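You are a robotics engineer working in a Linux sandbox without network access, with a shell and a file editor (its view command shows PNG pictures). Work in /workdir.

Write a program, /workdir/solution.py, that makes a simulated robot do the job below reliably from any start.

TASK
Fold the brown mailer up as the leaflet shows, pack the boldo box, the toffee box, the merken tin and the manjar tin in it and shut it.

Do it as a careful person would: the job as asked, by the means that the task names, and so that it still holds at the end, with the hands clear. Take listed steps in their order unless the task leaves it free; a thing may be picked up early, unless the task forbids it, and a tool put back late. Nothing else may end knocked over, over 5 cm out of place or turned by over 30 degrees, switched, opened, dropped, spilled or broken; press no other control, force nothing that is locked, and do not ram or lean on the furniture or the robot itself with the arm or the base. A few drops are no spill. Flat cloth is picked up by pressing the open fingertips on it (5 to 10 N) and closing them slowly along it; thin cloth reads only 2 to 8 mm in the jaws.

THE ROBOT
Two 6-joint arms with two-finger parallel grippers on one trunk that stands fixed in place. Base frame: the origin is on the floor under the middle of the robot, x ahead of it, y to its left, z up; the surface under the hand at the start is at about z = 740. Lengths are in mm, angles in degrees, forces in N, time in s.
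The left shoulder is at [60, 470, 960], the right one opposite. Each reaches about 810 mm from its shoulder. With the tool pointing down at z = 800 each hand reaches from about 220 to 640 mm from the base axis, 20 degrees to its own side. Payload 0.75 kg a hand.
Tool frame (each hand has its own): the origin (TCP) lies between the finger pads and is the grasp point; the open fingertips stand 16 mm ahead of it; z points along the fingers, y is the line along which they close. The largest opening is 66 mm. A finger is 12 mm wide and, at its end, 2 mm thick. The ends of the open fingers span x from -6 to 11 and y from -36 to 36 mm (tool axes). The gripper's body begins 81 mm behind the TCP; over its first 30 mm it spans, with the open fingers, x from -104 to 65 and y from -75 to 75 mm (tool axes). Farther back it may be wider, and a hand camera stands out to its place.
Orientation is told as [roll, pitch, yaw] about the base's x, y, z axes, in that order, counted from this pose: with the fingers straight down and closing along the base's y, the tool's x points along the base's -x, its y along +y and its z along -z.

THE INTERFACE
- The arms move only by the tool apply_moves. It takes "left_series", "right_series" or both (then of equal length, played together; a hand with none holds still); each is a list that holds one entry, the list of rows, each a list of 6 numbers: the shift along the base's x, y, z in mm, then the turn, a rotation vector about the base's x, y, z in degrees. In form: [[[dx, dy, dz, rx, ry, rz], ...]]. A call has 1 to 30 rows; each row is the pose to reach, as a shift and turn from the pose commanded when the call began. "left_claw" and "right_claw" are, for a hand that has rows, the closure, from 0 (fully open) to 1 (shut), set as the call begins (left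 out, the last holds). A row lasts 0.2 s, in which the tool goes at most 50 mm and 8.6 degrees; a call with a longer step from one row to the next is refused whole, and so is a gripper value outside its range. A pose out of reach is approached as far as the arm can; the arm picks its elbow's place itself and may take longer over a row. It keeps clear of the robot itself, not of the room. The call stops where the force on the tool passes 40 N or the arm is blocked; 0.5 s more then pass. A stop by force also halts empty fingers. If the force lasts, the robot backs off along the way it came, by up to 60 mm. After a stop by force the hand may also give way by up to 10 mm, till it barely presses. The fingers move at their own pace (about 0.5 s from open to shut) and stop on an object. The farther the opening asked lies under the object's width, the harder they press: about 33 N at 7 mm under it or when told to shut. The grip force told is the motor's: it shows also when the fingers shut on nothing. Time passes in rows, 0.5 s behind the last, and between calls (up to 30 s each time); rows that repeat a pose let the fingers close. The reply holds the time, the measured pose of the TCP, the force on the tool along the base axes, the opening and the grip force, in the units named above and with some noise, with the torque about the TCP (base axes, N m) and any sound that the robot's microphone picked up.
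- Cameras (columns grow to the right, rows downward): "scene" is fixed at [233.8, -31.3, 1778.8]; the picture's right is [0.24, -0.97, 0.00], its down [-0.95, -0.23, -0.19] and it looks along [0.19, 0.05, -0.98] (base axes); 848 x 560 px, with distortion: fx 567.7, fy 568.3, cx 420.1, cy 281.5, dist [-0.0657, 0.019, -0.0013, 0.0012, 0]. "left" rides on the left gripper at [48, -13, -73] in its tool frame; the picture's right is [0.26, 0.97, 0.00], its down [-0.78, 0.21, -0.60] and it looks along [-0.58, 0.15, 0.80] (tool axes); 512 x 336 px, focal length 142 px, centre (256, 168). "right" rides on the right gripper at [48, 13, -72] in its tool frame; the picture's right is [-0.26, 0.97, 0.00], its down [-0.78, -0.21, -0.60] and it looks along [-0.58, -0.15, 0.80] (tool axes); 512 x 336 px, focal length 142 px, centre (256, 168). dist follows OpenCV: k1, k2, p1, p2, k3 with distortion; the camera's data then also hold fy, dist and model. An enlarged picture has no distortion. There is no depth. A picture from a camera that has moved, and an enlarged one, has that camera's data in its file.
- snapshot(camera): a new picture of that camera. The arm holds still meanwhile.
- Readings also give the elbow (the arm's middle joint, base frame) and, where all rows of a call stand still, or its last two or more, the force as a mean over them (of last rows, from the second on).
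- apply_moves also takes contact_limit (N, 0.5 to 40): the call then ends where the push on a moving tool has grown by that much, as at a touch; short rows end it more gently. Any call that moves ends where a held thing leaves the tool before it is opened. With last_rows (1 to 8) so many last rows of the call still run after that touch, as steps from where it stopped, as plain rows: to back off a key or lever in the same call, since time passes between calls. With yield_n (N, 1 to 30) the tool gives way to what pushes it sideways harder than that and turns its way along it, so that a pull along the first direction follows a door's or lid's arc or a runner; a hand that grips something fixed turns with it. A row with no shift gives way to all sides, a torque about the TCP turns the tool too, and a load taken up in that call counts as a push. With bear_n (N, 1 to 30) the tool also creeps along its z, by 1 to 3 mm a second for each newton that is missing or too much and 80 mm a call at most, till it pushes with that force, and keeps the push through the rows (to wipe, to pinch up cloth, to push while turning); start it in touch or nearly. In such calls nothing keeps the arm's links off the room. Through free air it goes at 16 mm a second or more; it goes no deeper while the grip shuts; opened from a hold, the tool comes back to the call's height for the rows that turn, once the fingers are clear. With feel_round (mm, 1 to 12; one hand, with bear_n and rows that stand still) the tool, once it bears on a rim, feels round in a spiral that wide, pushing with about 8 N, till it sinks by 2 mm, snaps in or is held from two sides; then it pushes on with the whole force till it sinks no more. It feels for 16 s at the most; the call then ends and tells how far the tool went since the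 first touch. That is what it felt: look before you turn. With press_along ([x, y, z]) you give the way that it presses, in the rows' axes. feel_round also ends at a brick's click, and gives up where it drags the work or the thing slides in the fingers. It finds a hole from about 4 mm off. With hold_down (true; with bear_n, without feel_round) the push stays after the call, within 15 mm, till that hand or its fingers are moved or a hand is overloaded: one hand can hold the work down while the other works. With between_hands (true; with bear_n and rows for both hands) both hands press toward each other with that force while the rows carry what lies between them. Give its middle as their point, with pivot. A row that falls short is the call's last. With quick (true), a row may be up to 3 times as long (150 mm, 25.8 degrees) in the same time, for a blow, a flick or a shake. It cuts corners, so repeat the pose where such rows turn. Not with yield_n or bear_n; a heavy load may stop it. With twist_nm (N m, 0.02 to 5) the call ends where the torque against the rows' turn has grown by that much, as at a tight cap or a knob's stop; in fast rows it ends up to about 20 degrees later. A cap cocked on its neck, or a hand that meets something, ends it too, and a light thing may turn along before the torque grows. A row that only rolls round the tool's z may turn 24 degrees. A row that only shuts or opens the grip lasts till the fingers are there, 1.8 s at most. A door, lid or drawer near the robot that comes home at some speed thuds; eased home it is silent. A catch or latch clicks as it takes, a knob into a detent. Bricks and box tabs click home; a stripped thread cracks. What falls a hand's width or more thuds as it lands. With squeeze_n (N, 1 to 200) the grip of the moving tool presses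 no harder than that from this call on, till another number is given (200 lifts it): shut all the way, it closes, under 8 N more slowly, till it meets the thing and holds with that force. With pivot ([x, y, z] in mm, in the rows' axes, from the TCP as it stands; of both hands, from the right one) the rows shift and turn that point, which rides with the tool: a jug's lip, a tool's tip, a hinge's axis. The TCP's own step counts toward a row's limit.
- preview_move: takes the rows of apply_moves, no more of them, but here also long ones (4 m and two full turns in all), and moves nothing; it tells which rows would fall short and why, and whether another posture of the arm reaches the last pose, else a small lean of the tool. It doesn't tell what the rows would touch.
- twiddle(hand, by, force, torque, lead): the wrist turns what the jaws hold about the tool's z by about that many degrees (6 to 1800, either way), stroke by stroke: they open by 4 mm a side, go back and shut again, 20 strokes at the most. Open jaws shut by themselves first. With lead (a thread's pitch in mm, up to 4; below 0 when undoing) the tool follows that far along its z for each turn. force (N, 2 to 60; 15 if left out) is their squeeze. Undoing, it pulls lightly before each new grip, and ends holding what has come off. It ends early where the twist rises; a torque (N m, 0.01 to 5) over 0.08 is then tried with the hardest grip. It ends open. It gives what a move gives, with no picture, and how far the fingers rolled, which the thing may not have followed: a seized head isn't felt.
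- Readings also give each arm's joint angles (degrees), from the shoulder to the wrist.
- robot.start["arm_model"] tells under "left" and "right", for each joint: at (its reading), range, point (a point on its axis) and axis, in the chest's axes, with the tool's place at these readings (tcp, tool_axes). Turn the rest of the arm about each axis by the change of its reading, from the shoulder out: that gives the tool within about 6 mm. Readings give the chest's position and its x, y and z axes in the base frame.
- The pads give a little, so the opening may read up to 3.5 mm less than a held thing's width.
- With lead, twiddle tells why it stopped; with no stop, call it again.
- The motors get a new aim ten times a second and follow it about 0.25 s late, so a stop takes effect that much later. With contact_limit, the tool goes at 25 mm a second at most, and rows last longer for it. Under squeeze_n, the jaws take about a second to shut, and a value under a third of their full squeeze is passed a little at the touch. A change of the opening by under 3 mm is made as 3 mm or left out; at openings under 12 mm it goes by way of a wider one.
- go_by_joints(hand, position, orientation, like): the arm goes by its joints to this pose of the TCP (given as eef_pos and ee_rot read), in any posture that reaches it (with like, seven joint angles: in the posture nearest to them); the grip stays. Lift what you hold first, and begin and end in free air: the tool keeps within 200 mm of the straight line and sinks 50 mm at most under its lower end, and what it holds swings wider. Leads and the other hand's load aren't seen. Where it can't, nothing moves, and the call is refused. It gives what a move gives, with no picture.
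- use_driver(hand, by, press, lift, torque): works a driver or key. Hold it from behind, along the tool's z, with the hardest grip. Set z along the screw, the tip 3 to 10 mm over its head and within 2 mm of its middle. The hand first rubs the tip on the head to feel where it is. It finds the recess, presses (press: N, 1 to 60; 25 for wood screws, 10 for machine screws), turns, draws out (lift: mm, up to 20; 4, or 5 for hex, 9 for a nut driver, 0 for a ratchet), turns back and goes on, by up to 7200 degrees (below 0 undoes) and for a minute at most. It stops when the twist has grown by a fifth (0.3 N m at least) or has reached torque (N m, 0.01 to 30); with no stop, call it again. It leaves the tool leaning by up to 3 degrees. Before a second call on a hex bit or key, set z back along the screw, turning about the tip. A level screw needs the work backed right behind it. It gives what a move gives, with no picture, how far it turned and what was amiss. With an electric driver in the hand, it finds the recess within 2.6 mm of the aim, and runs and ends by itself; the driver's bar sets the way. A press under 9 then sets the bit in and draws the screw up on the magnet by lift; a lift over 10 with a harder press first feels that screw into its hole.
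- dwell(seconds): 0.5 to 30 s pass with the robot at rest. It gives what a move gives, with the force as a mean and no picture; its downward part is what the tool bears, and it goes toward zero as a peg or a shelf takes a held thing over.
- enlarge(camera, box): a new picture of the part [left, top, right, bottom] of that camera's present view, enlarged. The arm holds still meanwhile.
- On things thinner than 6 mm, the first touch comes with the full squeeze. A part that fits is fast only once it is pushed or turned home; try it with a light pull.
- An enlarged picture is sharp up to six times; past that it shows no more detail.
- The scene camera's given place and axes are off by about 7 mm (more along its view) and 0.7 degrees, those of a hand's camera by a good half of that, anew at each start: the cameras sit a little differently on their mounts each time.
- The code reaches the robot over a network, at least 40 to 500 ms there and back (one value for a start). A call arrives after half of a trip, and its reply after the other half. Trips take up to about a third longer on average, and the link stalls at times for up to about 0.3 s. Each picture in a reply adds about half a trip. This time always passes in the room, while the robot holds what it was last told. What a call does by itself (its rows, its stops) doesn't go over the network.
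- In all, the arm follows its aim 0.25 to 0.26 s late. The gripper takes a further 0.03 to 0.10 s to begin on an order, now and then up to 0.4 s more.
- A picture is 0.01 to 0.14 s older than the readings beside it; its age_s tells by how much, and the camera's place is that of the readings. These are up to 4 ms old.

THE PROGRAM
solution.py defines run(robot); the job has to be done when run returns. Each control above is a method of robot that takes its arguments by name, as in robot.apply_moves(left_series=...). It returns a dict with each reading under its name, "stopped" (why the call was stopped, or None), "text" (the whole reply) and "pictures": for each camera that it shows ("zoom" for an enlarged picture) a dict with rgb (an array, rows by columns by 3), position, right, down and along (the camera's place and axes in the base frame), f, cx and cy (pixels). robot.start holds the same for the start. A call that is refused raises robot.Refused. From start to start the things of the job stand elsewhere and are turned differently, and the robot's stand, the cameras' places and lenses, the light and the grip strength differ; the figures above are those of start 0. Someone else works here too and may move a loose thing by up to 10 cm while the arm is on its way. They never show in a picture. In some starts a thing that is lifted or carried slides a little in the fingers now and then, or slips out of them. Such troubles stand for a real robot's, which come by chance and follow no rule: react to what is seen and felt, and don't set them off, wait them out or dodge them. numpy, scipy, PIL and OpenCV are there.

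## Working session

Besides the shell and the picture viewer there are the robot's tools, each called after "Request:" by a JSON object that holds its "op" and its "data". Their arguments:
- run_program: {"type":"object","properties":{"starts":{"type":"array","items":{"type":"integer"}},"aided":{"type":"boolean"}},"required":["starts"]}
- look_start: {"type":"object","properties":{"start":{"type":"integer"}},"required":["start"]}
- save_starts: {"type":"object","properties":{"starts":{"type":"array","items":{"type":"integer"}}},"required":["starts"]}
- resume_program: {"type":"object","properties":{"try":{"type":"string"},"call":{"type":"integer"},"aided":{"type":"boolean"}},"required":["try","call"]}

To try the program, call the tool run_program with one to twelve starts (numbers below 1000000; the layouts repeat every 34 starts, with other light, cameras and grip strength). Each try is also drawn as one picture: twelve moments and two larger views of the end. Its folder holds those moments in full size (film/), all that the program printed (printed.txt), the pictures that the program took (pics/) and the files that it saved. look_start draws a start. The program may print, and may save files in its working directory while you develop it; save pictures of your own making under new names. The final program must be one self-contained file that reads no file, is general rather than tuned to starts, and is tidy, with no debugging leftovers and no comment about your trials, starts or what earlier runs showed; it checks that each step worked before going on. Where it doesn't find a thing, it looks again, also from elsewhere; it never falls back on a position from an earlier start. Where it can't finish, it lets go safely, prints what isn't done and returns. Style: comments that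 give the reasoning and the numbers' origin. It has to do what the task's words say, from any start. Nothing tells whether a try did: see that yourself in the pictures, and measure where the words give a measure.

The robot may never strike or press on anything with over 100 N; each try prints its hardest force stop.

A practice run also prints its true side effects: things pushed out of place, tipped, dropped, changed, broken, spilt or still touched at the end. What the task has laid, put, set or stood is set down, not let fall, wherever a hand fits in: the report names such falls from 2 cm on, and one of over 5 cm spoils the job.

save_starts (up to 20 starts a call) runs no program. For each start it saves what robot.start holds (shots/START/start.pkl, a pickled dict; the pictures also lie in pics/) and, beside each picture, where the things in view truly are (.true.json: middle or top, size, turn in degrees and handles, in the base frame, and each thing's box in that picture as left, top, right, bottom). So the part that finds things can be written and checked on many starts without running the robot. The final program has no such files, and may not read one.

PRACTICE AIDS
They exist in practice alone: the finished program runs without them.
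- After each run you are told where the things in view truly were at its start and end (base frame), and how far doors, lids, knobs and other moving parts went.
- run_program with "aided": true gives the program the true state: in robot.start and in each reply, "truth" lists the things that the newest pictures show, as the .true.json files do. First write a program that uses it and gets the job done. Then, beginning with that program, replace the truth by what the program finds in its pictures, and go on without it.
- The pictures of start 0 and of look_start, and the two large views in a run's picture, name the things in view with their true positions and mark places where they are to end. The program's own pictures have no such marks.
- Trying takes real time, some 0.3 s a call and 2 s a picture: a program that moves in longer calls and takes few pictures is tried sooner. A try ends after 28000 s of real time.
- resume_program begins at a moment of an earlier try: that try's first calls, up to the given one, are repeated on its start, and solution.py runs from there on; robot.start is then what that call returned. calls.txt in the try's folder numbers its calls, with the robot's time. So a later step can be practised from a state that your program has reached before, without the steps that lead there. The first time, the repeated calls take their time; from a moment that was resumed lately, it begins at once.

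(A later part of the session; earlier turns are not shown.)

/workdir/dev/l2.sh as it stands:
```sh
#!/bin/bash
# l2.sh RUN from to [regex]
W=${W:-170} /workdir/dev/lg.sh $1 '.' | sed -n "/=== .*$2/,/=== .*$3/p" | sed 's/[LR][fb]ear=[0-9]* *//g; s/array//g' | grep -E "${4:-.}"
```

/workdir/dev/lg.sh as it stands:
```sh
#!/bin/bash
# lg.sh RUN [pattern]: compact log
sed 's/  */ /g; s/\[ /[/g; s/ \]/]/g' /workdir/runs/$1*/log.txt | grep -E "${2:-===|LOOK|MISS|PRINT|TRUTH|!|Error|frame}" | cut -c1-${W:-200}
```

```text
truly, at the start (base frame, mm): brown mailer middle [243.0, -43.0, 741.0], turned -113.0 degrees; boldo box middle [482.0, 114.0, 755.0], turned 118.0 degrees; brown mailer inside top [246.0, -44.0, 743.0], turned -113.0 degrees; toffee box middle [432.0, 291.0, 751.0], turned 77.0 degrees; merken tin middle [563.0, -426.0, 755.0], turned -55.0 degrees; manjar tin middle [476.0, -268.0, 755.0], turned -85.0 degrees; brown mailer left wall top middle [307.0, 110.0, 741.0], turned to 0.0 degrees (shut 90.0, open 0.0); brown mailer left outer wall middle [294.0, 80.0, 741.0], turned to -0.0 degrees (shut 90.0, open 0.0); brown mailer left back ear middle [369.0, 40.0, 741.0], turned to 0.0 degrees (shut 90.0, open 0.0); brown mailer left inner wall middle [319.0, 140.0, 741.0], turned to 0.0 degrees (shut 90.0, open 0.0); brown mailer right lid wing middle [357.0, -213.0, 741.0], turned to 0.0 degrees (shut 90.0, open 0.0); brown mailer lid middle [400.0, -108.0, 741.0], turned to -0.0 degrees (shut 90.0, open 0.0); brown mailer right back ear middle [273.0, -190.0, 741.0], turned to 0.0 degrees (shut 90.0, open 0.0); brown mailer left front ear middle [213.0, 105.0, 741.0], turned to -0.0 degrees (shut 90.0, open 0.0); brown mailer left lid wing middle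 [444.0, -4.0, 741.0], turned to 0.0 degrees (shut 90.0, open 0.0); brown mailer tuck flap middle [474.0, -139.0, 741.0], turned to -0.0 degrees (shut 90.0, open 0.0)
truly, at the end (base frame, mm): brown mailer middle [389.0, 10.0, 741.0], turned -91.0 degrees; boldo box middle [536.0, 455.0, 755.0], turned 118.0 degrees; brown mailer inside top [393.0, 10.0, 743.0], turned -91.0 degrees; toffee box middle [476.0, 363.0, 751.0], turned 78.0 degrees; merken tin middle [563.0, -426.0, 755.0], turned -55.0 degrees; manjar tin middle [444.0, -366.0, 755.0], turned -81.0 degrees; brown mailer left lid wing middle [451.0, 123.0, 856.0], turned to -0.4 degrees (shut 90.0, open 0.0); brown mailer right lid wing middle [446.0, -104.0, 856.0], turned to 0.3 degrees (shut 90.0, open 0.0); brown mailer left wall top middle [391.0, 111.0, 801.0], turned to 86.6 degrees (shut 90.0, open 0.0); brown mailer tuck flap middle [452.0, 9.0, 936.0], turned to 0.1 degrees (shut 90.0, open 0.0); brown mailer left outer wall middle [391.0, 114.0, 771.0], turned to 89.5 degrees (shut 90.0, open 0.0); brown mailer left front ear middle [358.0, 111.0, 770.0], turned to 89.5 degrees (shut 90.0, open 0.0); brown mailer left inner wall middle [391.0, 107.0, 772.0], turned to 92.7 degrees (shut 90.0, open 0.0); brown mailer lid middle [449.0, 9.0, 855.0], turned to -0.2 degrees (shut 90.0, open 0.0); brown mailer left back ear middle [423.0, 110.0, 770.0], turned to 89.5 degrees (shut 90.0, open 0.0); brown mailer right front ear middle [352.0, -98.0, 770.0], turned to 67.7 degrees (shut 90.0, open 0.0)
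truly, parts that move: brown mailer left wall top turns from 90 (shut) to 0 (open) degrees: 0 at the start, -0.3 to 141.7 on the way, 86.6 at the end; brown mailer left outer wall turns from 90 (shut) to 0 (open) degrees: -0 at the start, -0.7 to 90.4 on the way, 89.5 at the end; brown mailer left back ear turns from 90 (shut) to 0 (open) degrees: 0 at the start, -1 to 139 on the way, 89.5 at the end; brown mailer left inner wall turns from 90 (shut) to 0 (open) degrees: 0 at the start, -4 to 104.4 on the way, 92.7 at the end; brown mailer right lid wing turns from 90 (shut) to 0 (open) degrees: 0 at the start, 0 to 0.5 on the way, 0.3 at the end; brown mailer lid turns from 90 (shut) to 0 (open) degrees: -0 at the start, -0.8 to 0.6 on the way, -0.2 at the end; brown mailer right back ear turns from 90 (shut) to 0 (open) degrees: 0 at the start, -1.2 to 135.2 on the way, 64.9 at the end; brown mailer left front ear turns from 90 (shut) to 0 (open) degrees: -0 at the start, -0.4 to 138.7 on the way, 89.5 at the end
latching the left wall: the move was stopped: stopped in row 2 (left hand): the force on the tool passed its limit at 40 N (the readings are from after the stop); the commanded pose is now the measured one; looking again
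latching the left wall: the move was stopped: stopped in row 2 (left hand): the force on the tool passed its limit at 40 N (the readings are from after the stop); the commanded pose is now the measured one; looking again
latching the left wall: the move was stopped: stopped in row 2 (left hand): the force on the tool passed its limit at 40 N (the readings are from after the stop); the commanded pose is now the measured one; looking again
Not done: the left wall, and all after it (latching the left wall did not work in 4 tries).

start 13: the program ran to its end; ended at 1723 s after 727 calls; force stops 4, the hardest at 44 N; side effects: none; picture: runs/093_start13/film.png
truly, at the start (base frame, mm): brown mailer middle [327.0, 55.0, 741.0], turned -103.0 degrees; boldo box middle [488.0, 275.0, 755.0], turned 49.0 degrees; brown mailer inside top [331.0, 54.0, 743.0], turned -103.0 degrees; toffee box middle [586.0, 220.0, 751.0], turned -172.0 degrees; merken tin middle [309.0, -247.0, 755.0], turned -25.0 degrees; manjar tin middle [425.0, -197.0, 755.0], turned 1.0 degrees; brown mailer left wall top middle [365.0, 217.0, 741.0], turned to 0.0 degrees (shut 90.0, open 0.0); brown mailer left inner wall middle [373.0, 248.0, 741.0], turned to 0.0 degrees (shut 90.0, open 0.0); brown mailer left outer wall middle [358.0, 185.0, 741.0], turned to -0.0 degrees (shut 90.0, open 0.0); brown mailer right wall top middle [289.0, -106.0, 741.0], turned to 0.0 degrees (shut 90.0, open 0.0); brown mailer right outer wall middle [297.0, -74.0, 741.0], turned to -0.0 degrees (shut 90.0, open 0.0); brown mailer right back ear middle [381.0, -86.0, 741.0], turned to 0.0 degrees (shut 90.0, open 0.0); brown mailer right inner wall middle [282.0, -138.0, 741.0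], turned to 0.0 degrees (shut 90.0, open 0.0); brown mailer left front ear middle [273.0, 196.0, 741.0], turned to -0.0 degrees (shut 90.0, open 0.0); brown mailer left back ear middle [438.0, 158.0, 741.0], turned to 0.0 degrees (shut 90.0, open 0.0); brown mailer right front ear middle [216.0, -47.0, 741.0], turned to -0.0 degrees (shut 90.0, open 0.0)
truly, at the end (base frame, mm): brown mailer middle [382.0, -12.0, 741.0], turned -89.0 degrees; boldo box middle [574.0, 460.0, 755.0], turned 49.0 degrees; brown mailer inside top [386.0, -12.0, 743.0], turned -89.0 degrees; toffee box middle [482.0, 399.0, 751.0], turned -180.0 degrees; merken tin middle [530.0, -457.0, 755.0], turned -25.0 degrees; manjar tin middle [472.0, -366.0, 755.0], turned 1.0 degrees; brown mailer left inner wall middle [378.0, 142.0, 820.0], turned to 17.2 degrees (shut 90.0, open 0.0); brown mailer right lid wing middle [462.0, -124.0, 854.0], turned to 1.4 degrees (shut 90.0, open 0.0); brown mailer left lid wing middle [456.0, 103.0, 854.0], turned to 0.0 degrees (shut 90.0, open 0.0); brown mailer left wall top middle [378.0, 130.0, 790.0], turned to 3.5 degrees (shut 90.0, open 0.0); brown mailer tuck flap middle [474.0, -10.0, 933.0], turned to -0.0 degrees (shut 90.0, open 0.0); brown mailer right front ear middle [347.0, -121.0, 773.0], turned to 71.5 degrees (shut 90.0, open 0.0); brown mailer right back ear middle [424.0, -121.0, 773.0], turned to 67.1 degrees (shut 90.0, open 0.0); brown mailer left outer wall middle [379.0, 110.0, 764.0], turned to 50.5 degrees (shut 90.0, open 0.0); brown mailer left front ear middle [343.0, 91.0, 773.0], turned to 79.8 degrees (shut 90.0, open 0.0); brown mailer left back ear middle [417.0, 93.0, 774.0], turned to 80.0 degrees (shut 90.0,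 open 0.0)
truly, parts that move: brown mailer left wall top turns from 90 (shut) to 0 (open) degrees: 0 at the start, -3.5 to 14.1 on the way, 3.5 at the end; brown mailer left inner wall turns from 90 (shut) to 0 (open) degrees: 0 at the start, 0 to 35.3 on the way, 17.2 at the end; brown mailer left outer wall turns from 90 (shut) to 0 (open) degrees: -0 at the start, -0.5 to 90.4 on the way, 50.5 at the end; brown mailer right wall top turns from 90 (shut) to 0 (open) degrees: 0 at the start, -0.4 to 0.3 on the way, 0.3 at the end; brown mailer right outer wall turns from 90 (shut) to 0 (open) degrees: -0 at the start, -0 to 0.9 on the way, 0.6 at the end; brown mailer right back ear turns from 90 (shut) to 0 (open) degrees: 0 at the start, -1.2 to 136.9 on the way, 67.1 at the end; brown mailer right inner wall turns from 90 (shut) to 0 (open) degrees: 0 at the start, 0 to 0.5 on the way, 0.2 at the end; brown mailer left front ear turns from 90 (shut) to 0 (open) degrees: -0 at the start, -0.4 to 132.8 on the way, 79.8 at the end
latching the left wall: the move was stopped: stopped in row 4 (left hand): the force on the tool passed its limit at 43 N (the readings are from after the stop); the commanded pose is now the measured one; looking again
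latching the left wall: the move was stopped: stopped in row 4 (left hand): the force on the tool passed its limit at 44 N (the readings are from after the stop); the commanded pose is now the measured one; looking again
latching the left wall: the move was stopped: stopped in row 4 (left hand): the force on the tool passed its limit at 40 N (the readings are from after the stop); the commanded pose is now the measured one; looking again
latching the left wall: the move was stopped: stopped in row 4 (left hand): the force on the tool passed its limit at 40 N (the readings are from after the stop); the commanded pose is now the measured one; looking again
Not done: the left wall, and all after it (latching the left wall did not work in 4 tries).

start 15: the program ran to its end; ended at 2014 s after 796 calls; force stops 0; side effects: none; picture: runs/093_start15/film.png
truly, at the start (base frame, mm): brown mailer middle [344.0, 85.0, 741.0], turned -105.0 degrees; boldo box middle [422.0, 418.0, 755.0], turned 140.0 degrees; brown mailer inside top [348.0, 84.0, 743.0], turned -105.0 degrees; toffee box middle [595.0, 272.0, 751.0], turned -176.0 degrees; merken tin middle [436.0, -213.0, 755.0], turned -88.0 degrees; manjar tin middle [558.0, -184.0, 755.0], turned -45.0 degrees; brown mailer right wall top middle [302.0, -76.0, 741.0], turned to 0.0 degrees (shut 90.0, open 0.0); brown mailer right outer wall middle [310.0, -44.0, 741.0], turned to -0.0 degrees (shut 90.0, open 0.0); brown mailer right inner wall middle [294.0, -107.0, 741.0], turned to 0.0 degrees (shut 90.0, open 0.0); brown mailer right back ear middle [394.0, -57.0, 741.0], turned to 0.0 degrees (shut 90.0, open 0.0); brown mailer right front ear middle [230.0, -15.0, 741.0], turned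 to -0.0 degrees (shut 90.0, open 0.0); brown mailer right lid wing middle [481.0, -69.0, 741.0], turned to 0.0 degrees (shut 90.0, open 0.0); brown mailer back wall middle [427.0, 63.0, 741.0], turned to -0.0 degrees (shut 90.0, open 0.0); brown mailer left outer wall middle [378.0, 213.0, 741.0], turned to -0.0 degrees (shut 90.0, open 0.0); brown mailer left wall top middle [386.0, 245.0, 741.0], turned to 0.0 degrees (shut 90.0, open 0.0); brown mailer left front ear middle [294.0, 227.0, 741.0], turned to -0.0 degrees (shut 90.0, open 0.0)
truly, at the end (base frame, mm): brown mailer middle [401.0, -6.0, 741.0], turned -88.0 degrees; boldo box middle [404.0, 14.0, 758.0], turned 0.0 degrees; brown mailer right wall top middle [405.0, -106.0, 801.0], turned to 81.8 degrees (shut 90.0, open 0.0); brown mailer left wall top middle [397.0, 94.0, 801.0], turned to 84.1 degrees (shut 90.0, open 0.0); brown mailer right lid wing middle [405.0, -97.0, 776.0], turned to 90.6 degrees (shut 90.0, open 0.0); brown mailer right outer wall middle [405.0, -109.0, 771.0], turned to 89.6 degrees (shut 90.0, open 0.0); brown mailer right front ear middle [373.0, -107.0, 770.0], turned to 89.5 degrees (shut 90.0, open 0.0); brown mailer right inner wall middle [405.0, -102.0, 772.0], turned to 97.4 degrees (shut 90.0, open 0.0); brown mailer left lid wing middle [397.0, 86.0, 777.0], turned to 91.5 degrees (shut 90.0, open 0.0); brown mailer left outer wall middle [396.0, 98.0, 771.0], turned to 89.6 degrees (shut 90.0, open 0.0); brown mailer left inner wall middle [397.0, 91.0, 772.0], turned to 95.2 degrees (shut 90.0, open 0.0); brown mailer left front ear middle [365.0, 93.0, 770.0], turned to 89.5 degrees (shut 90.0, open 0.0); brown mailer lid middle [401.0, -6.0, 798.0], turned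 to 91.1 degrees (shut 90.0, open 0.0); brown mailer front wall middle [344.0, -8.0, 771.0], turned to 89.1 degrees (shut 90.0, open 0.0); brown mailer tuck flap middle [347.0, -8.0, 770.0], turned to 88.4 degrees (shut 90.0, open 0.0); brown mailer back wall middle [456.0, -3.0, 771.0], turned to 91.3 degrees (shut 90.0, open 0.0)
truly, parts that move: brown mailer right wall top turns from 90 (shut) to 0 (open) degrees: 0 at the start, -0.3 to 134.8 on the way, 81.8 at the end; brown mailer right outer wall turns from 90 (shut) to 0 (open) degrees: -0 at the start, -0 to 89.9 on the way, 89.6 at the end; brown mailer right inner wall turns from 90 (shut) to 0 (open) degrees: 0 at the start, -0.6 to 108.8 on the way, 97.4 at the end; brown mailer right back ear turns from 90 (shut) to 0 (open) degrees: 0 at the start, -1.2 to 136.3 on the way, 89.5 at the end; brown mailer right front ear turns from 90 (shut) to 0 (open) degrees: -0 at the start, -1.3 to 136.6 on the way, 89.5 at the end; brown mailer right lid wing turns from 90 (shut) to 0 (open) degrees: 0 at the start, 0 to 151.6 on the way, 90.6 at the end; brown mailer back wall turns from 90 (shut) to 0 (open) degrees: -0 at the start, -0 to 137.6 on the way, 91.3 at the end; brown mailer left outer wall turns from 90 (shut) to 0 (open) degrees: -0 at the start, -0.7 to 90.1 on the way, 89.6 at the end
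The mailer is folded, packed and shut.

start 16: the program ran to its end; ended at 1838 s after 903 calls; force stops 0; side effects: none; picture: runs/093_start16/film.png
truly, at the start (base frame, mm): brown mailer middle [326.0, 84.0, 741.0], turned -108.0 degrees; boldo box middle [416.0, 470.0, 755.0], turned 89.0 degrees; brown mailer inside top [330.0, 82.0, 743.0], turned -108.0 degrees; toffee box middle [502.0, 244.0, 751.0], turned 147.0 degrees; merken tin middle [403.0, -215.0, 755.0], turned 154.0 degrees; manjar tin middle [573.0, -221.0, 755.0], turned -86.0 degrees; brown mailer left inner wall middle [386.0, 272.0, 741.0], turned to 0.0 degrees (shut 90.0, open 0.0); brown mailer left wall top middle [377.0, 242.0, 741.0], turned to 0.0 degrees (shut 90.0, open 0.0); brown mailer left outer wall middle [367.0, 210.0, 741.0], turned to -0.0 degrees (shut 90.0, open 0.0); brown mailer left front ear middle [284.0, 228.0, 741.0], turned to -0.0 degrees (shut 90.0, open 0.0); brown mailer left back ear middle [445.0, 177.0, 741.0], turned to 0.0 degrees (shut 90.0, open 0.0); brown mailer right back ear middle [369.0, -61.0, 741.0], turned to 0.0 degrees (shut 90.0, open 0.0); brown mailer right wall top middle [276.0, -74.0, 741.0], turned to 0.0 degrees (shut 90.0, open 0.0); brown mailer right outer wall middle [286.0, -43.0, 741.0], turned to -0.0 degrees (shut 90.0, open 0.0); brown mailer right inner wall middle [266.0, -105.0, 741.0], turned to 0.0 degrees (shut 90.0, open 0.0); brown mailer right lid wing middle [455.0, -77.0, 741.0], turned to 0.0 degrees (shut 90.0, open 0.0)
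truly, at the end (base frame, mm): brown mailer middle [403.0, -3.0, 741.0], turned -82.0 degrees; boldo box middle [404.0, 14.0, 758.0], turned 5.0 degrees; brown mailer right wall top middle [417.0, -103.0, 801.0], turned to 80.8 degrees (shut 90.0, open 0.0); brown mailer left wall top middle [390.0, 96.0, 801.0], turned to 85.4 degrees (shut 90.0, open 0.0); brown mailer right front ear middle [385.0, -107.0, 770.0], turned to 89.5 degrees (shut 90.0, open 0.0); brown mailer right lid wing middle [416.0, -93.0, 777.0], turned to 93.3 degrees (shut 90.0, open 0.0); brown mailer right outer wall middle [417.0, -106.0, 771.0], turned to 89.6 degrees (shut 90.0, open 0.0); brown mailer right inner wall middle [416.0, -99.0, 773.0], turned to 98.4 degrees (shut 90.0, open 0.0); brown mailer left outer wall middle [389.0, 99.0, 771.0], turned to 89.5 degrees (shut 90.0, open 0.0); brown mailer left lid wing middle [391.0, 87.0, 777.0], turned to 91.7 degrees (shut 90.0, open 0.0); brown mailer left inner wall middle [390.0, 92.0, 772.0], turned to 93.9 degrees (shut 90.0, open 0.0); brown mailer left front ear middle [358.0, 91.0, 770.0], turned to 89.5 degrees (shut 90.0, open 0.0); brown mailer lid middle [403.0, -3.0, 798.0], turned to 91.2 degrees (shut 90.0, open 0.0); brown mailer front wall middle [347.0, -11.0, 771.0], turned to 89.2 degrees (shut 90.0, open 0.0); brown mailer tuck flap middle [350.0, -11.0, 770.0], turned to 88.3 degrees (shut 90.0, open 0.0); brown mailer back wall middle [458.0, 4.0, 771.0], turned to 91.2 degrees (shut 90.0, open 0.0)
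truly, parts that move: brown mailer left inner wall turns from 90 (shut) to 0 (open) degrees: 0 at the start, -1.4 to 108.2 on the way, 93.9 at the end; brown mailer left wall top turns from 90 (shut) to 0 (open) degrees: 0 at the start, -0.4 to 137.6 on the way, 85.4 at the end; brown mailer left outer wall turns from 90 (shut) to 0 (open) degrees: -0 at the start, -0.5 to 90.3 on the way, 89.5 at the end; brown mailer left front ear turns from 90 (shut) to 0 (open) degrees: -0 at the start, -0.7 to 129.4 on the way, 89.5 at the end; brown mailer left back ear turns from 90 (shut) to 0 (open) degrees: 0 at the start, -1.4 to 134.6 on the way, 89.5 at the end; brown mailer right back ear turns from 90 (shut) to 0 (open) degrees: 0 at the start, -1.2 to 140.6 on the way, 89.5 at the end; brown mailer right wall top turns from 90 (shut) to 0 (open) degrees: 0 at the start, -0.4 to 106.9 on the way, 80.8 at the end; brown mailer right outer wall turns from 90 (shut) to 0 (open) degrees: -0 at the start, -0.1 to 89.9 on the way, 89.6 at the end
The mailer is folded, packed and shut.
```

```bash
cd /workdir; W=190 dev/l2.sh 093_start2 'the left wall' 'zzz' | head -60
```

```text
=== the left wall: call 419, t 0, real 773
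[422] pin:1169 r [-21. -39.2 13.2] e [1. -1.2 -1.8] F [-7 -8 4] w0 
[423] pin:1170 r [-22.8 -39. 4.9] e [-0.8 -0.9 -0.5] F [5 5 13] w0 
[426] lift_edge:1257 l [-16.2 194.6 49.8] e [-1.1 1.4 -1.] F [3 -1 5] w66 
[427] lift_edge:1260 l [-15.9 196.8 20.8] e [-0.9 -1. 0.1] F [2 -2 4] w66 
[428] lift_edge:1261 l [-14.1 194.6 10.2] e [0.9 1.3 -0.6] F [-8 11 10] w66 
[429] lift_edge:1263 l [-13.5 193.5 11.4] e [1.5 0.2 0.6] F [0 7 -6] w66 
[430] lift_edge:1264 l [-13.3 192.3 26.9] e [1.7 0.7 -0.] F [2 6 -9] w66 
[431] lift_edge:1270 l [-13.3 162.2 65.3] e [1.7 3.5 -2.6] F [-4 3 -4] w66 
[432] lift_edge:1271 l [-14.5 199.4 41.5] e [0.5 -0.6 -0.8] F [10 -6 -6] w66 
[433] crease_top:1403 l [-14.2 234.5 6.1] e [0.8 0.1 0.] F [-6 2 5] w0 
[434] crease_top:1404 l [-11.2 121.4 31.1] e [3.8 2.7 1.] F [-8 8 4] w0 
[436] crease_top:1406 l [-14.8 220.1 90.] e [0.2 -0.9 -1.] F [8 -3 -8] w0 
[437] unpin:1174 r [-23.8 -81.4 115.7] e [-1.8 1.5 -1.] F [9 10 -3] w0 
[444] LOOK true tilt 0 [393.4 -6.1] -4.3 f=77 b=74 Lout=38 Ltop=5 Lin=13 
[444] LOOK seen [392.2 -5.4] -4.2 f=78 b=74 Lout=4 Ltop=61 Lin=3 (share 0.84, 1.1 s)
 MISS [-1.1 0.8] 0.1 Lout-34 Ltop+56 Lin-10
[447] shift:1225 r [-72.5 -67.7 70.1] e [-1.5 -2. 0.7] F [-6 -11 3] w24 
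[448] shift:1226 r [-61.6 -59.3 29.9] e [1.2 0.6 -0.8] F [-6 -10 5] w24 
[449] shift:1227 r [-62.4 -60.4 30.4] e [0.3 -0.4 -0.3] F [8 12 0] w2 
[450] shift:1228 r [-64.2 -58.8 30.4] e [-1.4 0.7 -0.3] F [6 12 0] w2 
[451] shift:1229 r [-63.3 -59. 30.4] e [-0.4 0.4 -0.3] F [-2 -2 1] w2 
[452] release:1188 r [-63. -59.3 30.7] e [-0.2 0.2 -0.] F [-4 -5 -1] w2 
[453] release:1189 r [-62.6 -59. 31.9] e [0.5 0.3 1.2] F [-2 -2 0] w24 
[454] release:1190 r [-78.6 -74.2 119.4] e [1.7 -1.5 0.4] F [4 6 -6] w24 
[459] LOOK true tilt 0 [386.9 -2.] 0.1 f=78 b=74 Lout=38 Ltop=5 Lin=13 
[459] LOOK seen [385.7 -1.4] 0.2 f=78 b=74 Lout=6 Ltop=58 Lin=3 (share 0.84, 0.7 s)
 MISS [-1.2 0.6] 0.0 Lout-31 Ltop+53 Lin-11
[462] pin:1169 r [-22.3 -39.7 15.2] e [-0.3 -1.7 0.2] F [-8 -10 4] w0 
[463] pin:1170 r [-22.2 -39.4 5.] e [-0.2 -1.4 -0.4] F [-1 -3 18] w0 
[466] crease_top:1402 l [-13.6 258.2 104.7] e [1.4 -1.2 3.6] F [2 0 4] w0 
[467] crease_top:1403 l [-17.9 236.6 2.2] e [-2.9 2.2 -3.8] F [-5 2 6] w0 
[468] crease_top:1404 l [-11.3 120. 29.5] e [3.7 1.5 -0.6] F [-6 8 5] w0 
[470] crease_top:1406 l [-14.9 220.8 89.7] e [0.1 -0.2 -1.4] F [8 -4 -8] w0 
[471] unpin:1174 r [-22.6 -83. 115.] e [-0.6 -0. -1.7] F [10 10 -4] w0 
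[478] LOOK true tilt 0 [387. -1.3] 0.1 f=76 b=74 Lout=41 Ltop=5 Lin=13 
[478] LOOK seen [386.2 -1.] 0.2 f=77 b=74 Lout=7 Ltop=63 Lin=3 (share 0.84, 1.5 s)
 MISS [-0.8 0.3] 0.1 Lout-34 Ltop+58 Lin-10
[481] pin:1169 r [-22.5 -39.5 15.3] e [-0.5 -1.5 0.3] F [-7 -8 4] w0 
[482] pin:1170 r [-21.6 -38.6 5.] e [0.4 -0.6 -0.4] F [3 4 17] w0 
[485] crease_top:1402 l [-13.2 258.4 104.7] e [1.8 -1. 3.7] F [2 0 4] w0 
[486] crease_top:1403 l [-15.9 235. 2.7] e [-0.9 0.6 -3.3] F [-5 2 6] w0 
[487] crease_top:1404 l [-13.4 121.3 29.8] e [1.6 2.7 -0.3] F [-7 7 4] w0 
[489] crease_top:1406 l [-17.7 221.9 89.9] e [-2.7 0.8 -1.2] F [8 -3 -7] w0 
[490] unpin:1174 r [-23.3 -81.5 114.3] e [-1.3 1.5 -2.4] F [9 10 -4] w0 
[497] LOOK true tilt 0 [386.9 -0.9] 0.0 f=76 b=73 Lout=41 Ltop=5 Lin=13 
[497] LOOK seen [386.2 -0.5] 0.2 f=77 b=74 Lout=6 Ltop=68 Lin=3 (share 0.86, 1.1 s)
 MISS [-0.8 0.5] 0.1 Lout-36 Ltop+63 Lin-10
[500] pin:1169 r [-22.9 -39.4 14.2] e [-0.9 -1.4 -0.8] F [-8 -9 5] w0 
[501] pin:1170 r [-23.4 -38.2 5.] e [-1.4 -0.2 -0.4] F [-3 -3 17] w0 
[504] crease_outer:1422 l [-16.4 181.1 81.6] e [-1.4 1.5 -0.5] F [2 0 4] w40 
[505] crease_outer:1423 l [-14.8 169.1 39.] e [0.2 -0.3 0.7] F [-6 6 5] w40 
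[506] crease_outer:1424 l [-16.7 164.3 38.3] e [-1.6 -5. -0.] F [4 -5 3] w2 
[507] crease_outer:1425 l [-19. 118.1 74.4] e [-3.9 -7. -2.] F [-9 13 -4] w2 
[509] crease_outer:1427 l [-19.7 142.1 61.9] e [-4.7 -5. -1.1] F [9 -14 -5] w2 
[510] release:1188 l [-19.8 142.2 61.9] e [-4.7 -4.9 -1.1] F [9 -14 -6] w2 
[511] release:1189 l [-18.5 142.9 61.5] e [1.3 0.7 -0.4] F [-7 10 2] w30 
[512] release:1190 l [-19.2 142. 149.5] e [-0.7 -1. -2.] F [1 -1 -7] w30 
[513] unpin:1174 r [-22.8 -83.3 115.] e [-0.8 -0.4 -1.7] F [9 10 -4] w0 
[520] LOOK true tilt 0 [385.6 2.3] 1.3 f=76 b=73 Lout=41 Ltop=5 Lin=16 
```

```bash
cd /workdir && W=170 dev/l2.sh 093_start4 'the right wall' 'zzz' | grep -vE "pin|release|crease|lift_edge|hold_wall|MISS" | cut -c1-170 | head -70
```

```text
=== the right wall: call 507, t 0, real 961
[532] LOOK true tilt 0 [394.5 -2.8] 0.2 f=89 b=88 Lout=89 Ltop=83 Lin=96 Rtop=81 Rin=2
[532] LOOK seen [394.1 -2.3] 0.2 f=89 b=88 Lout=91 Ltop=79 Lin=97 Rtop=77 Rin=3 (share 0.96, 1.1 s)
[555] LOOK true tilt 0 [394.1 -4.6] -0.7 f=87 b=89 lid=-2 Lout=90 Ltop=84 Lin=96 Rout=28 Rtop=79
[555] LOOK seen [392.6 -4.3] -0.7 f=90 b=88 Lout=91 Ltop=80 Lin=97 Rout=30 Rtop=78 Rin=3 (share 0.95, 1.3 s)
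[564] latch:1487 r [-36.3 -165.9 44.4] e [-1.4 -0.4 -0.6] F [-7 -4 5] w44 
[565] latch:1488 r [-33.4 -131.5 35.7] e [1.6 -2.7 0.7] F [-7 -5 6] w44 
[566] latch:1489 r [-32.1 -88.6 58.3] e [2.9 -1.1 1.4] F [-8 -9 4] w44 
[567] latch:1490 r [-32.6 -82. 49.8] e [2.4 2.1 5.7] F [-9 -11 6] w44 
[568] latch:1490 r [-32.9 -82.2 48.7] e [2.1 1.9 4.6] F [5 4 6] w44 
[569] latch:1490 r [-33. -82.4 48.3] e [2. 1.7 4.2] F [4 4 7] w44 
[570] latch:1490 r [-33.4 -84.3 45.9] e [1.6 -0.2 1.8] F [-3 1 4] w44 
[571] latch:1491 r [-32.9 -84.2 30.9] e [2.1 0.9 2.9] F [-10 -10 3] w41 
[572] latch:1492 r [-33.2 -86.5 17.5] e [1.8 1.3 2.9] F [-11 -10 4] w34 
[573] latch:1492 r [-34.3 -88.8 14.9] e [0.7 -1. 0.3] F [3 4 4] w34 
[574] latch:1493 r [-36.7 -87.9 17.1] e [-1.6 4.9 2.6] F [14 16 -8] w26 
[575] latch:1494 r [-35.7 -96.2 18.7] e [-0.7 4.1 4.3] F [8 12 -6] w8 
[576] latch:1497 r [-35.8 -96.8 17.3] e [-0.7 3.5 2.9] F [1 4 16] w8 
[577] latch:1497 r [-35.8 -96.8 17.1] e [-0.8 3.5 2.7] F [-2 0 21] w8 
[578] latch:1497 r [-36.1 -96.9 16.6] e [-1.1 3.4 2.2] F [-2 0 24] w8 
 ![579] heard: click, click
[579] latch:1497 r [-36.1 -96.9 16.5] e [-1.1 3.4 2.1] F [0 2 26] w8 
 ![580] stopped in row 2 (right hand): the force on the tool passed its limit at 40 N (the readings are from after the stop); the commanded pose is now the measured one
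[580] latch:1498 r [-39.5 -104.2 3.9] e [0. 0. 0.] F [-2 -2 2] w24 
PRINT latching the right wall: the move was stopped: stopped in row 2 (right hand): the force on the tool passed its limit at 40 N (the readings are from after the stop);
[581] let_go:1035 r [-38.5 -105.5 4.5] e [1. -1.3 0.6] F [-5 -5 2] w40 
[582] let_go:1036 r [-27.4 -106.1 89.8] e [-0.4 -1. -3.] F [0 0 -8] w40 
[584] let_go:1035 l [-19.9 99.9 31.3] e [-0.2 -0. -2.2] F [-9 11 3] w24 
[585] let_go:1036 l [-19.8 100.1 118.8] e [0.3 0.3 -2.4] F [0 -1 -7] w24 
[591] LOOK true tilt 0 [394. -2.8] -0.7 f=89 b=89 Lout=90 Ltop=86 Lin=94 Rout=90 Rtop=82 Rin=97
[591] LOOK seen [393.1 -2.] -1.0 f=91 b=90 lid=-2 Lout=92 Ltop=80 Lin=97 Rout=90 Rtop=66 Rin=98 (share 0.94, 3.5 s)
[600] latch:1483 r [-36.4 -91.2 77.2] e [-1.4 -2.2 -0.4] F [-8 -9 2] w34 
[601] latch:1492 r [-33.6 -86.1 15.3] e [1.4 1.7 0.7] F [-10 -11 3] w34 
[602] latch:1493 r [-34.5 -91.5 14.2] e [0.5 1.3 -0.3] F [13 13 -7] w24 
[603] latch:1494 r [-37.1 -94.5 14.9] e [-2. 5.8 0.6] F [11 17 -1] w8 
[604] latch:1497 r [-37.1 -94.7 14.4] e [-2. 5.6 0.] F [-2 1 11] w8 
[605] latch:1497 r [-37.1 -94.7 14.4] e [-2. 5.7 0.1] F [-4 -2 19] w8 
[606] latch:1497 r [-37.1 -94.7 14.4] e [-2. 5.6 0.] F [-2 1 22] w8 
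[607] latch:1497 r [-37.1 -94.8 14.4] e [-2. 5.5 0.] F [6 9 24] w8 
[608] latch:1498 r [-34.3 -91.7 16.7] e [2.8 3. 2.3] F [4 3 -8] w24 
[609] latch:1499 r [-53.5 -110.9 116.5] e [0.9 0.9 -0.2] F [7 6 -5] w24 
[619] LOOK true tilt 0 [394.9 -0.5] -0.7 f=89 b=89 Lout=90 Ltop=88 Lin=93 Rout=90 Rtop=84 Rin=95
[619] LOOK seen [394.1 0.9] -0.8 f=90 b=90 Lout=92 Ltop=80 Lin=96 Rout=90 Rtop=80 Rin=98 (share 0.95, 3.6 s)
[628] latch:1483 r [-36.3 -88.5 77.6] e [-1.3 0.5 -0.] F [-9 -10 1] w34 
[629] latch:1492 r [-34.7 -89.8 14.5] e [0.3 -2. -0.1] F [-7 -8 3] w34 
[630] latch:1493 r [-34.6 -95.8 14.2] e [0.3 -3. -0.3] F [11 14 -6] w24 
[631] latch:1494 r [-38.4 -96.6 14.9] e [-3.3 3.8 0.6] F [11 16 -2] w8 
[632] latch:1497 r [-38.8 -96.8 13.8] e [-3.8 3.5 -0.5] F [-5 1 11] w8 
[633] latch:1497 r [-38.7 -97. 13.8] e [-3.7 3.4 -0.6] F [-6 -3 18] w8 
[634] latch:1497 r [-38.8 -97. 13.8] e [-3.8 3.3 -0.5] F [-5 -1 20] w8 
[635] latch:1497 r [-38.7 -97. 13.8] e [-3.7 3.3 -0.5] F [-1 2 27] w8 
[636] latch:1498 r [-36.5 -96.8 14.9] e [2.3 0.2 1.1] F [4 4 -6] w24 
[637] latch:1499 r [-55.5 -117. 115.1] e [1. -0.2 0.1] F [11 10 -3] w24 
[647] LOOK true tilt 0 [396.5 2.7] -0.5 f=89 b=89 Lout=90 Ltop=89 Lin=92 Rout=90 Rtop=85 Rin=94
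[647] LOOK seen [395.5 3.3] -0.5 f=90 b=90 Lout=92 Ltop=81 Lin=96 Rout=90 Rtop=69 Rin=97 (share 0.96, 3.4 s)
[657] latch:1483 r [-34.3 -90.5 78.3] e [0.7 -1.6 0.6] F [-9 -10 2] w34 
[658] latch:1492 r [-35.5 -86.2 13.5] e [-0.5 1.6 -1.1] F [-11 -12 2] w34 
[659] latch:1493 r [-37.5 -92. 14.1] e [-2.5 0.8 -0.4] F [13 14 -6] w24 
[660] latch:1494 r [-38.8 -95.9 14.7] e [-3.7 4.5 0.3] F [12 16 -2] w8 
[661] latch:1497 r [-38.8 -96.2 13.9] e [-3.8 4.2 -0.5] F [-3 -1 14] w8 
[662] latch:1497 r [-38.8 -96.2 13.9] e [-3.8 4.2 -0.5] F [-5 -2 19] w8 
[663] latch:1497 r [-38.7 -96.3 13.9] e [-3.7 4.1 -0.5] F [-2 2 22] w8 
[664] latch:1497 r [-38.7 -96.3 13.8] e [-3.7 4.1 -0.6] F [-1 2 26] w8 
[665] latch:1498 r [-39.7 -94.2 12.2] e [-0.9 2. -1.6] F [0 0 -7] w24 
[666] latch:1499 r [-61.3 -112.8 111.3] e [-1.6 1.5 -0.9] F [10 10 -3] w24 
[676] LOOK true tilt 0 [398.5 3.5] -0.5 f=89 b=90 Lout=90 Ltop=90 Lin=91 Rout=89 Rtop=87 Rin=92
[676] LOOK seen [397.3 4.5] -0.5 f=90 b=91 lid=-2 Lout=92 Ltop=81 Lin=95 Rout=90 Rtop=65 Rin=97 (share 0.95, 3.5 s)
PRINT Not done: the right wall, and all after it (latching the right wall did not work in 4 tries).
```

```bash
cd /workdir && W=170 dev/l2.sh 093_start12 'the left wall' 'zzz' | grep -vE "pin|release|crease|lift_edge|hold_wall|MISS|right_walls|let_go" | cut -c1-170 | head -64
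```

```text
=== the left wall: call 400, t 0, real 743
[425] LOOK true tilt 0 [394.5 -3.4] -3.0 f=76 b=75 Lout=9 Ltop=84 Lin=3 
[425] LOOK seen [392.9 -3.4] -2.9 f=78 b=75 Lout=10 Ltop=87 (share 0.97, 1.3 s)
[448] LOOK true tilt 0 [395.5 -3.1] -3.4 f=76 b=75 Lout=32 Ltop=83 
[448] LOOK seen [393.5 -2.8] -3.3 f=78 b=76 Lout=32 Ltop=87 (share 0.95, 1.3 s)
[458] latch:1487 l [-35.2 165.8 48.3] e [-0.1 1.2 0.9] F [-7 3 6] w44 
[459] latch:1488 l [-33.4 131.8 39.4] e [1.8 3.6 2.7] F [-11 12 14] w44 
[460] latch:1489 l [-35.3 86.7 55.2] e [-0.4 -0.8 -1.7] F [-10 11 5] w44 
[461] latch:1490 l [-34. 82.4 46.4] e [0.8 -1.9 1.5] F [-10 13 6] w44 
[462] latch:1490 l [-33.9 82.8 45.9] e [1. -1.5 1.] F [-4 5 4] w44 
[463] latch:1490 l [-35.1 84. 44.] e [-0.1 -0.3 -0.8] F [4 -5 6] w44 
[464] latch:1491 l [-33.7 84.7 30.3] e [1.3 -0.6 1.6] F [-7 8 5] w41 
[465] latch:1492 l [-31.8 87.8 16.1] e [3.2 -0.2 0.9] F [-11 11 5] w32 
[466] latch:1493 l [-34.3 90.2 16.5] e [0.5 -2.7 1.5] F [12 -15 -6] w25 
[467] latch:1494 l [-35.5 98.1 18.2] e [-0.7 -2.1 3.7] F [8 -10 -4] w8 
[468] latch:1497 l [-35.3 98.5 18.4] e [-0.4 -1.8 3.9] F [-5 5 20] w8 
[469] latch:1497 l [-35.2 98.6 18.3] e [-0.3 -1.7 3.8] F [-4 3 24] w8 
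 ![470] heard: click, click
[470] latch:1497 l [-35.1 98.7 18.2] e [-0.2 -1.6 3.7] F [-8 7 30] w8 
 ![471] stopped in row 2 (left hand): the force on the tool passed its limit at 40 N (the readings are from after the stop); the commanded pose is now the measured one
[471] latch:1498 l [-39.4 103. 5.3] e [0. 0. 0.] F [-2 2 3] w24 
PRINT latching the left wall: the move was stopped: stopped in row 2 (left hand): the force on the tool passed its limit at 40 N (the readings are from after the stop); t
[482] LOOK true tilt 0 [392.2 -1.2] -1.7 f=86 b=87 Lout=90 Ltop=81 Lin=99 
[482] LOOK seen [391. -1.1] -1.7 f=89 b=87 Lout=91 Ltop=76 Lin=98 (share 0.92, 3.5 s)
[492] latch:1483 l [-33.2 93. 77.1] e [1.9 4. -0.6] F [-7 7 3] w34 
[493] latch:1492 l [-35.4 86.7 15.] e [-0.5 -1.1 -0.2] F [-8 10 4] w34 
[494] latch:1493 l [-37.3 92.1 16.] e [-2.3 -0.7 1.1] F [9 -10 -6] w24 
[495] latch:1494 l [-38.2 98. 16.] e [-3.2 -2.2 1.4] F [9 -10 -2] w8 
[496] latch:1497 l [-39. 98.6 12.1] e [-4.1 -1.6 -2.4] F [-4 3 11] w8 
[497] latch:1497 l [-39. 98.6 12.2] e [-4. -1.5 -2.4] F [-1 1 18] w8 
[498] latch:1497 l [-39. 98.8 12.3] e [-4. -1.3 -2.3] F [3 -3 21] w8 
[499] latch:1497 l [-38.9 98.8 12.3] e [-3.9 -1.3 -2.3] F [0 0 23] w8 
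 ![500] stopped in row 2 (left hand): the force on the tool passed its limit at 40 N (the readings are from after the stop); the commanded pose is now the measured one
[500] latch:1498 l [-41.6 102.6 5.7] e [0. 0. 0.] F [-4 4 2] w24 
PRINT latching the left wall: the move was stopped: stopped in row 2 (left hand): the force on the tool passed its limit at 40 N (the readings are from after the stop); t
[511] LOOK true tilt 0 [394.4 3.] -2.7 f=88 b=88 Lout=90 Ltop=83 Lin=97 
[511] LOOK seen [392.7 3.2] -2.6 f=91 b=89 Lout=92 Ltop=76 Lin=98 (share 0.92, 3.1 s)
[521] latch:1483 l [-34.9 88.9 78.5] e [0.1 -0.1 0.8] F [-8 10 3] w34 
[522] latch:1492 l [-34.3 87.4 15.5] e [0.7 -0.5 0.3] F [-7 8 3] w34 
[523] latch:1493 l [-36.1 93.9 14.1] e [-1.1 1.2 -0.8] F [12 -13 -6] w24 
[524] latch:1494 l [-37.8 97.9 12.9] e [-2.9 -2.2 -1.7] F [11 -13 -2] w8 
[525] latch:1497 l [-38.9 98.4 11.5] e [-3.9 -1.7 -3.1] F [-3 1 11] w8 
[526] latch:1497 l [-38.8 98.6 11.5] e [-3.8 -1.5 -3.1] F [-2 -1 15] w8 
[527] latch:1497 l [-38.8 98.7 11.6] e [-3.9 -1.4 -3.] F [-6 2 21] w8 
[528] latch:1497 l [-38.7 98.9 11.6] e [-3.8 -1.3 -3.] F [-5 2 24] w8 
[529] latch:1498 l [-37.8 97.5 12.7] e [0.9 -1.4 1.2] F [6 -5 -7] w24 
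[530] latch:1499 l [-58.2 119.1 110.8] e [-0.4 1.6 -1.9] F [10 -10 -3] w24 
[531] latch:1505 r [3.9 -179.5 110.6] e [0.8 2.2 0.6] F [10 4 -7] w36 
[538] LOOK true tilt 0 [393.6 3.1] -2.1 f=91 b=91 Lout=90 Ltop=85 Lin=94 
[538] LOOK seen [392.1 3.1] -2.0 f=93 b=91 Lout=92 Ltop=77 Lin=98 (share 0.91, 4.1 s)
[548] latch:1483 l [-35.1 88.4 78.4] e [-0.1 -0.6 0.8] F [-8 9 2] w34 
[549] latch:1492 l [-34.8 89.2 14.3] e [0.2 1.4 -0.9] F [-8 8 4] w34 
[550] latch:1493 l [-36.2 94.3 14.1] e [-1.2 1.5 -0.8] F [11 -12 -7] w24 
[551] latch:1494 l [-38.8 97.7 13.4] e [-3.9 -2.4 -1.2] F [10 -14 -2] w9 
[552] latch:1497 l [-40.2 98.8 8.2] e [-5.3 -1.3 -6.3] F [6 -9 10] w8 
[553] latch:1497 l [-40.1 98.9 8.3] e [-5.2 -1.2 -6.2] F [-1 -3 14] w8 
[554] latch:1497 l [-40.1 99.1 8.3] e [-5.2 -1. -6.2] F [2 -4 18] w8 
[555] latch:1497 l [-40.1 99.2 8.4] e [-5.2 -0.9 -6.2] F [4 -8 20] w8 
 ![556] stopped in row 2 (left hand): the force on the tool passed its limit at 40 N (the readings are from after the stop); the commanded pose is now the measured one
[556] latch:1498 l [-41.3 102.9 5.9] e [0. 0. 0.] F [2 -1 0] w20 
PRINT latching the left wall: the move was stopped: stopped in row 2 (left hand): the force on the tool passed its limit at 40 N (the readings are from after the stop); t
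[567] LOOK true tilt 0 [393.3 9.9] -0.9 f=87 b=88 Lout=89 Ltop=87 Lin=93 
[567] LOOK seen [391.6 10.2] -0.9 f=89 b=88 Lout=91 Ltop=77 Lin=98 (share 0.91, 3.6 s)
PRINT Not done: the left wall, and all after it (latching the left wall did not work in 4 tries).
```

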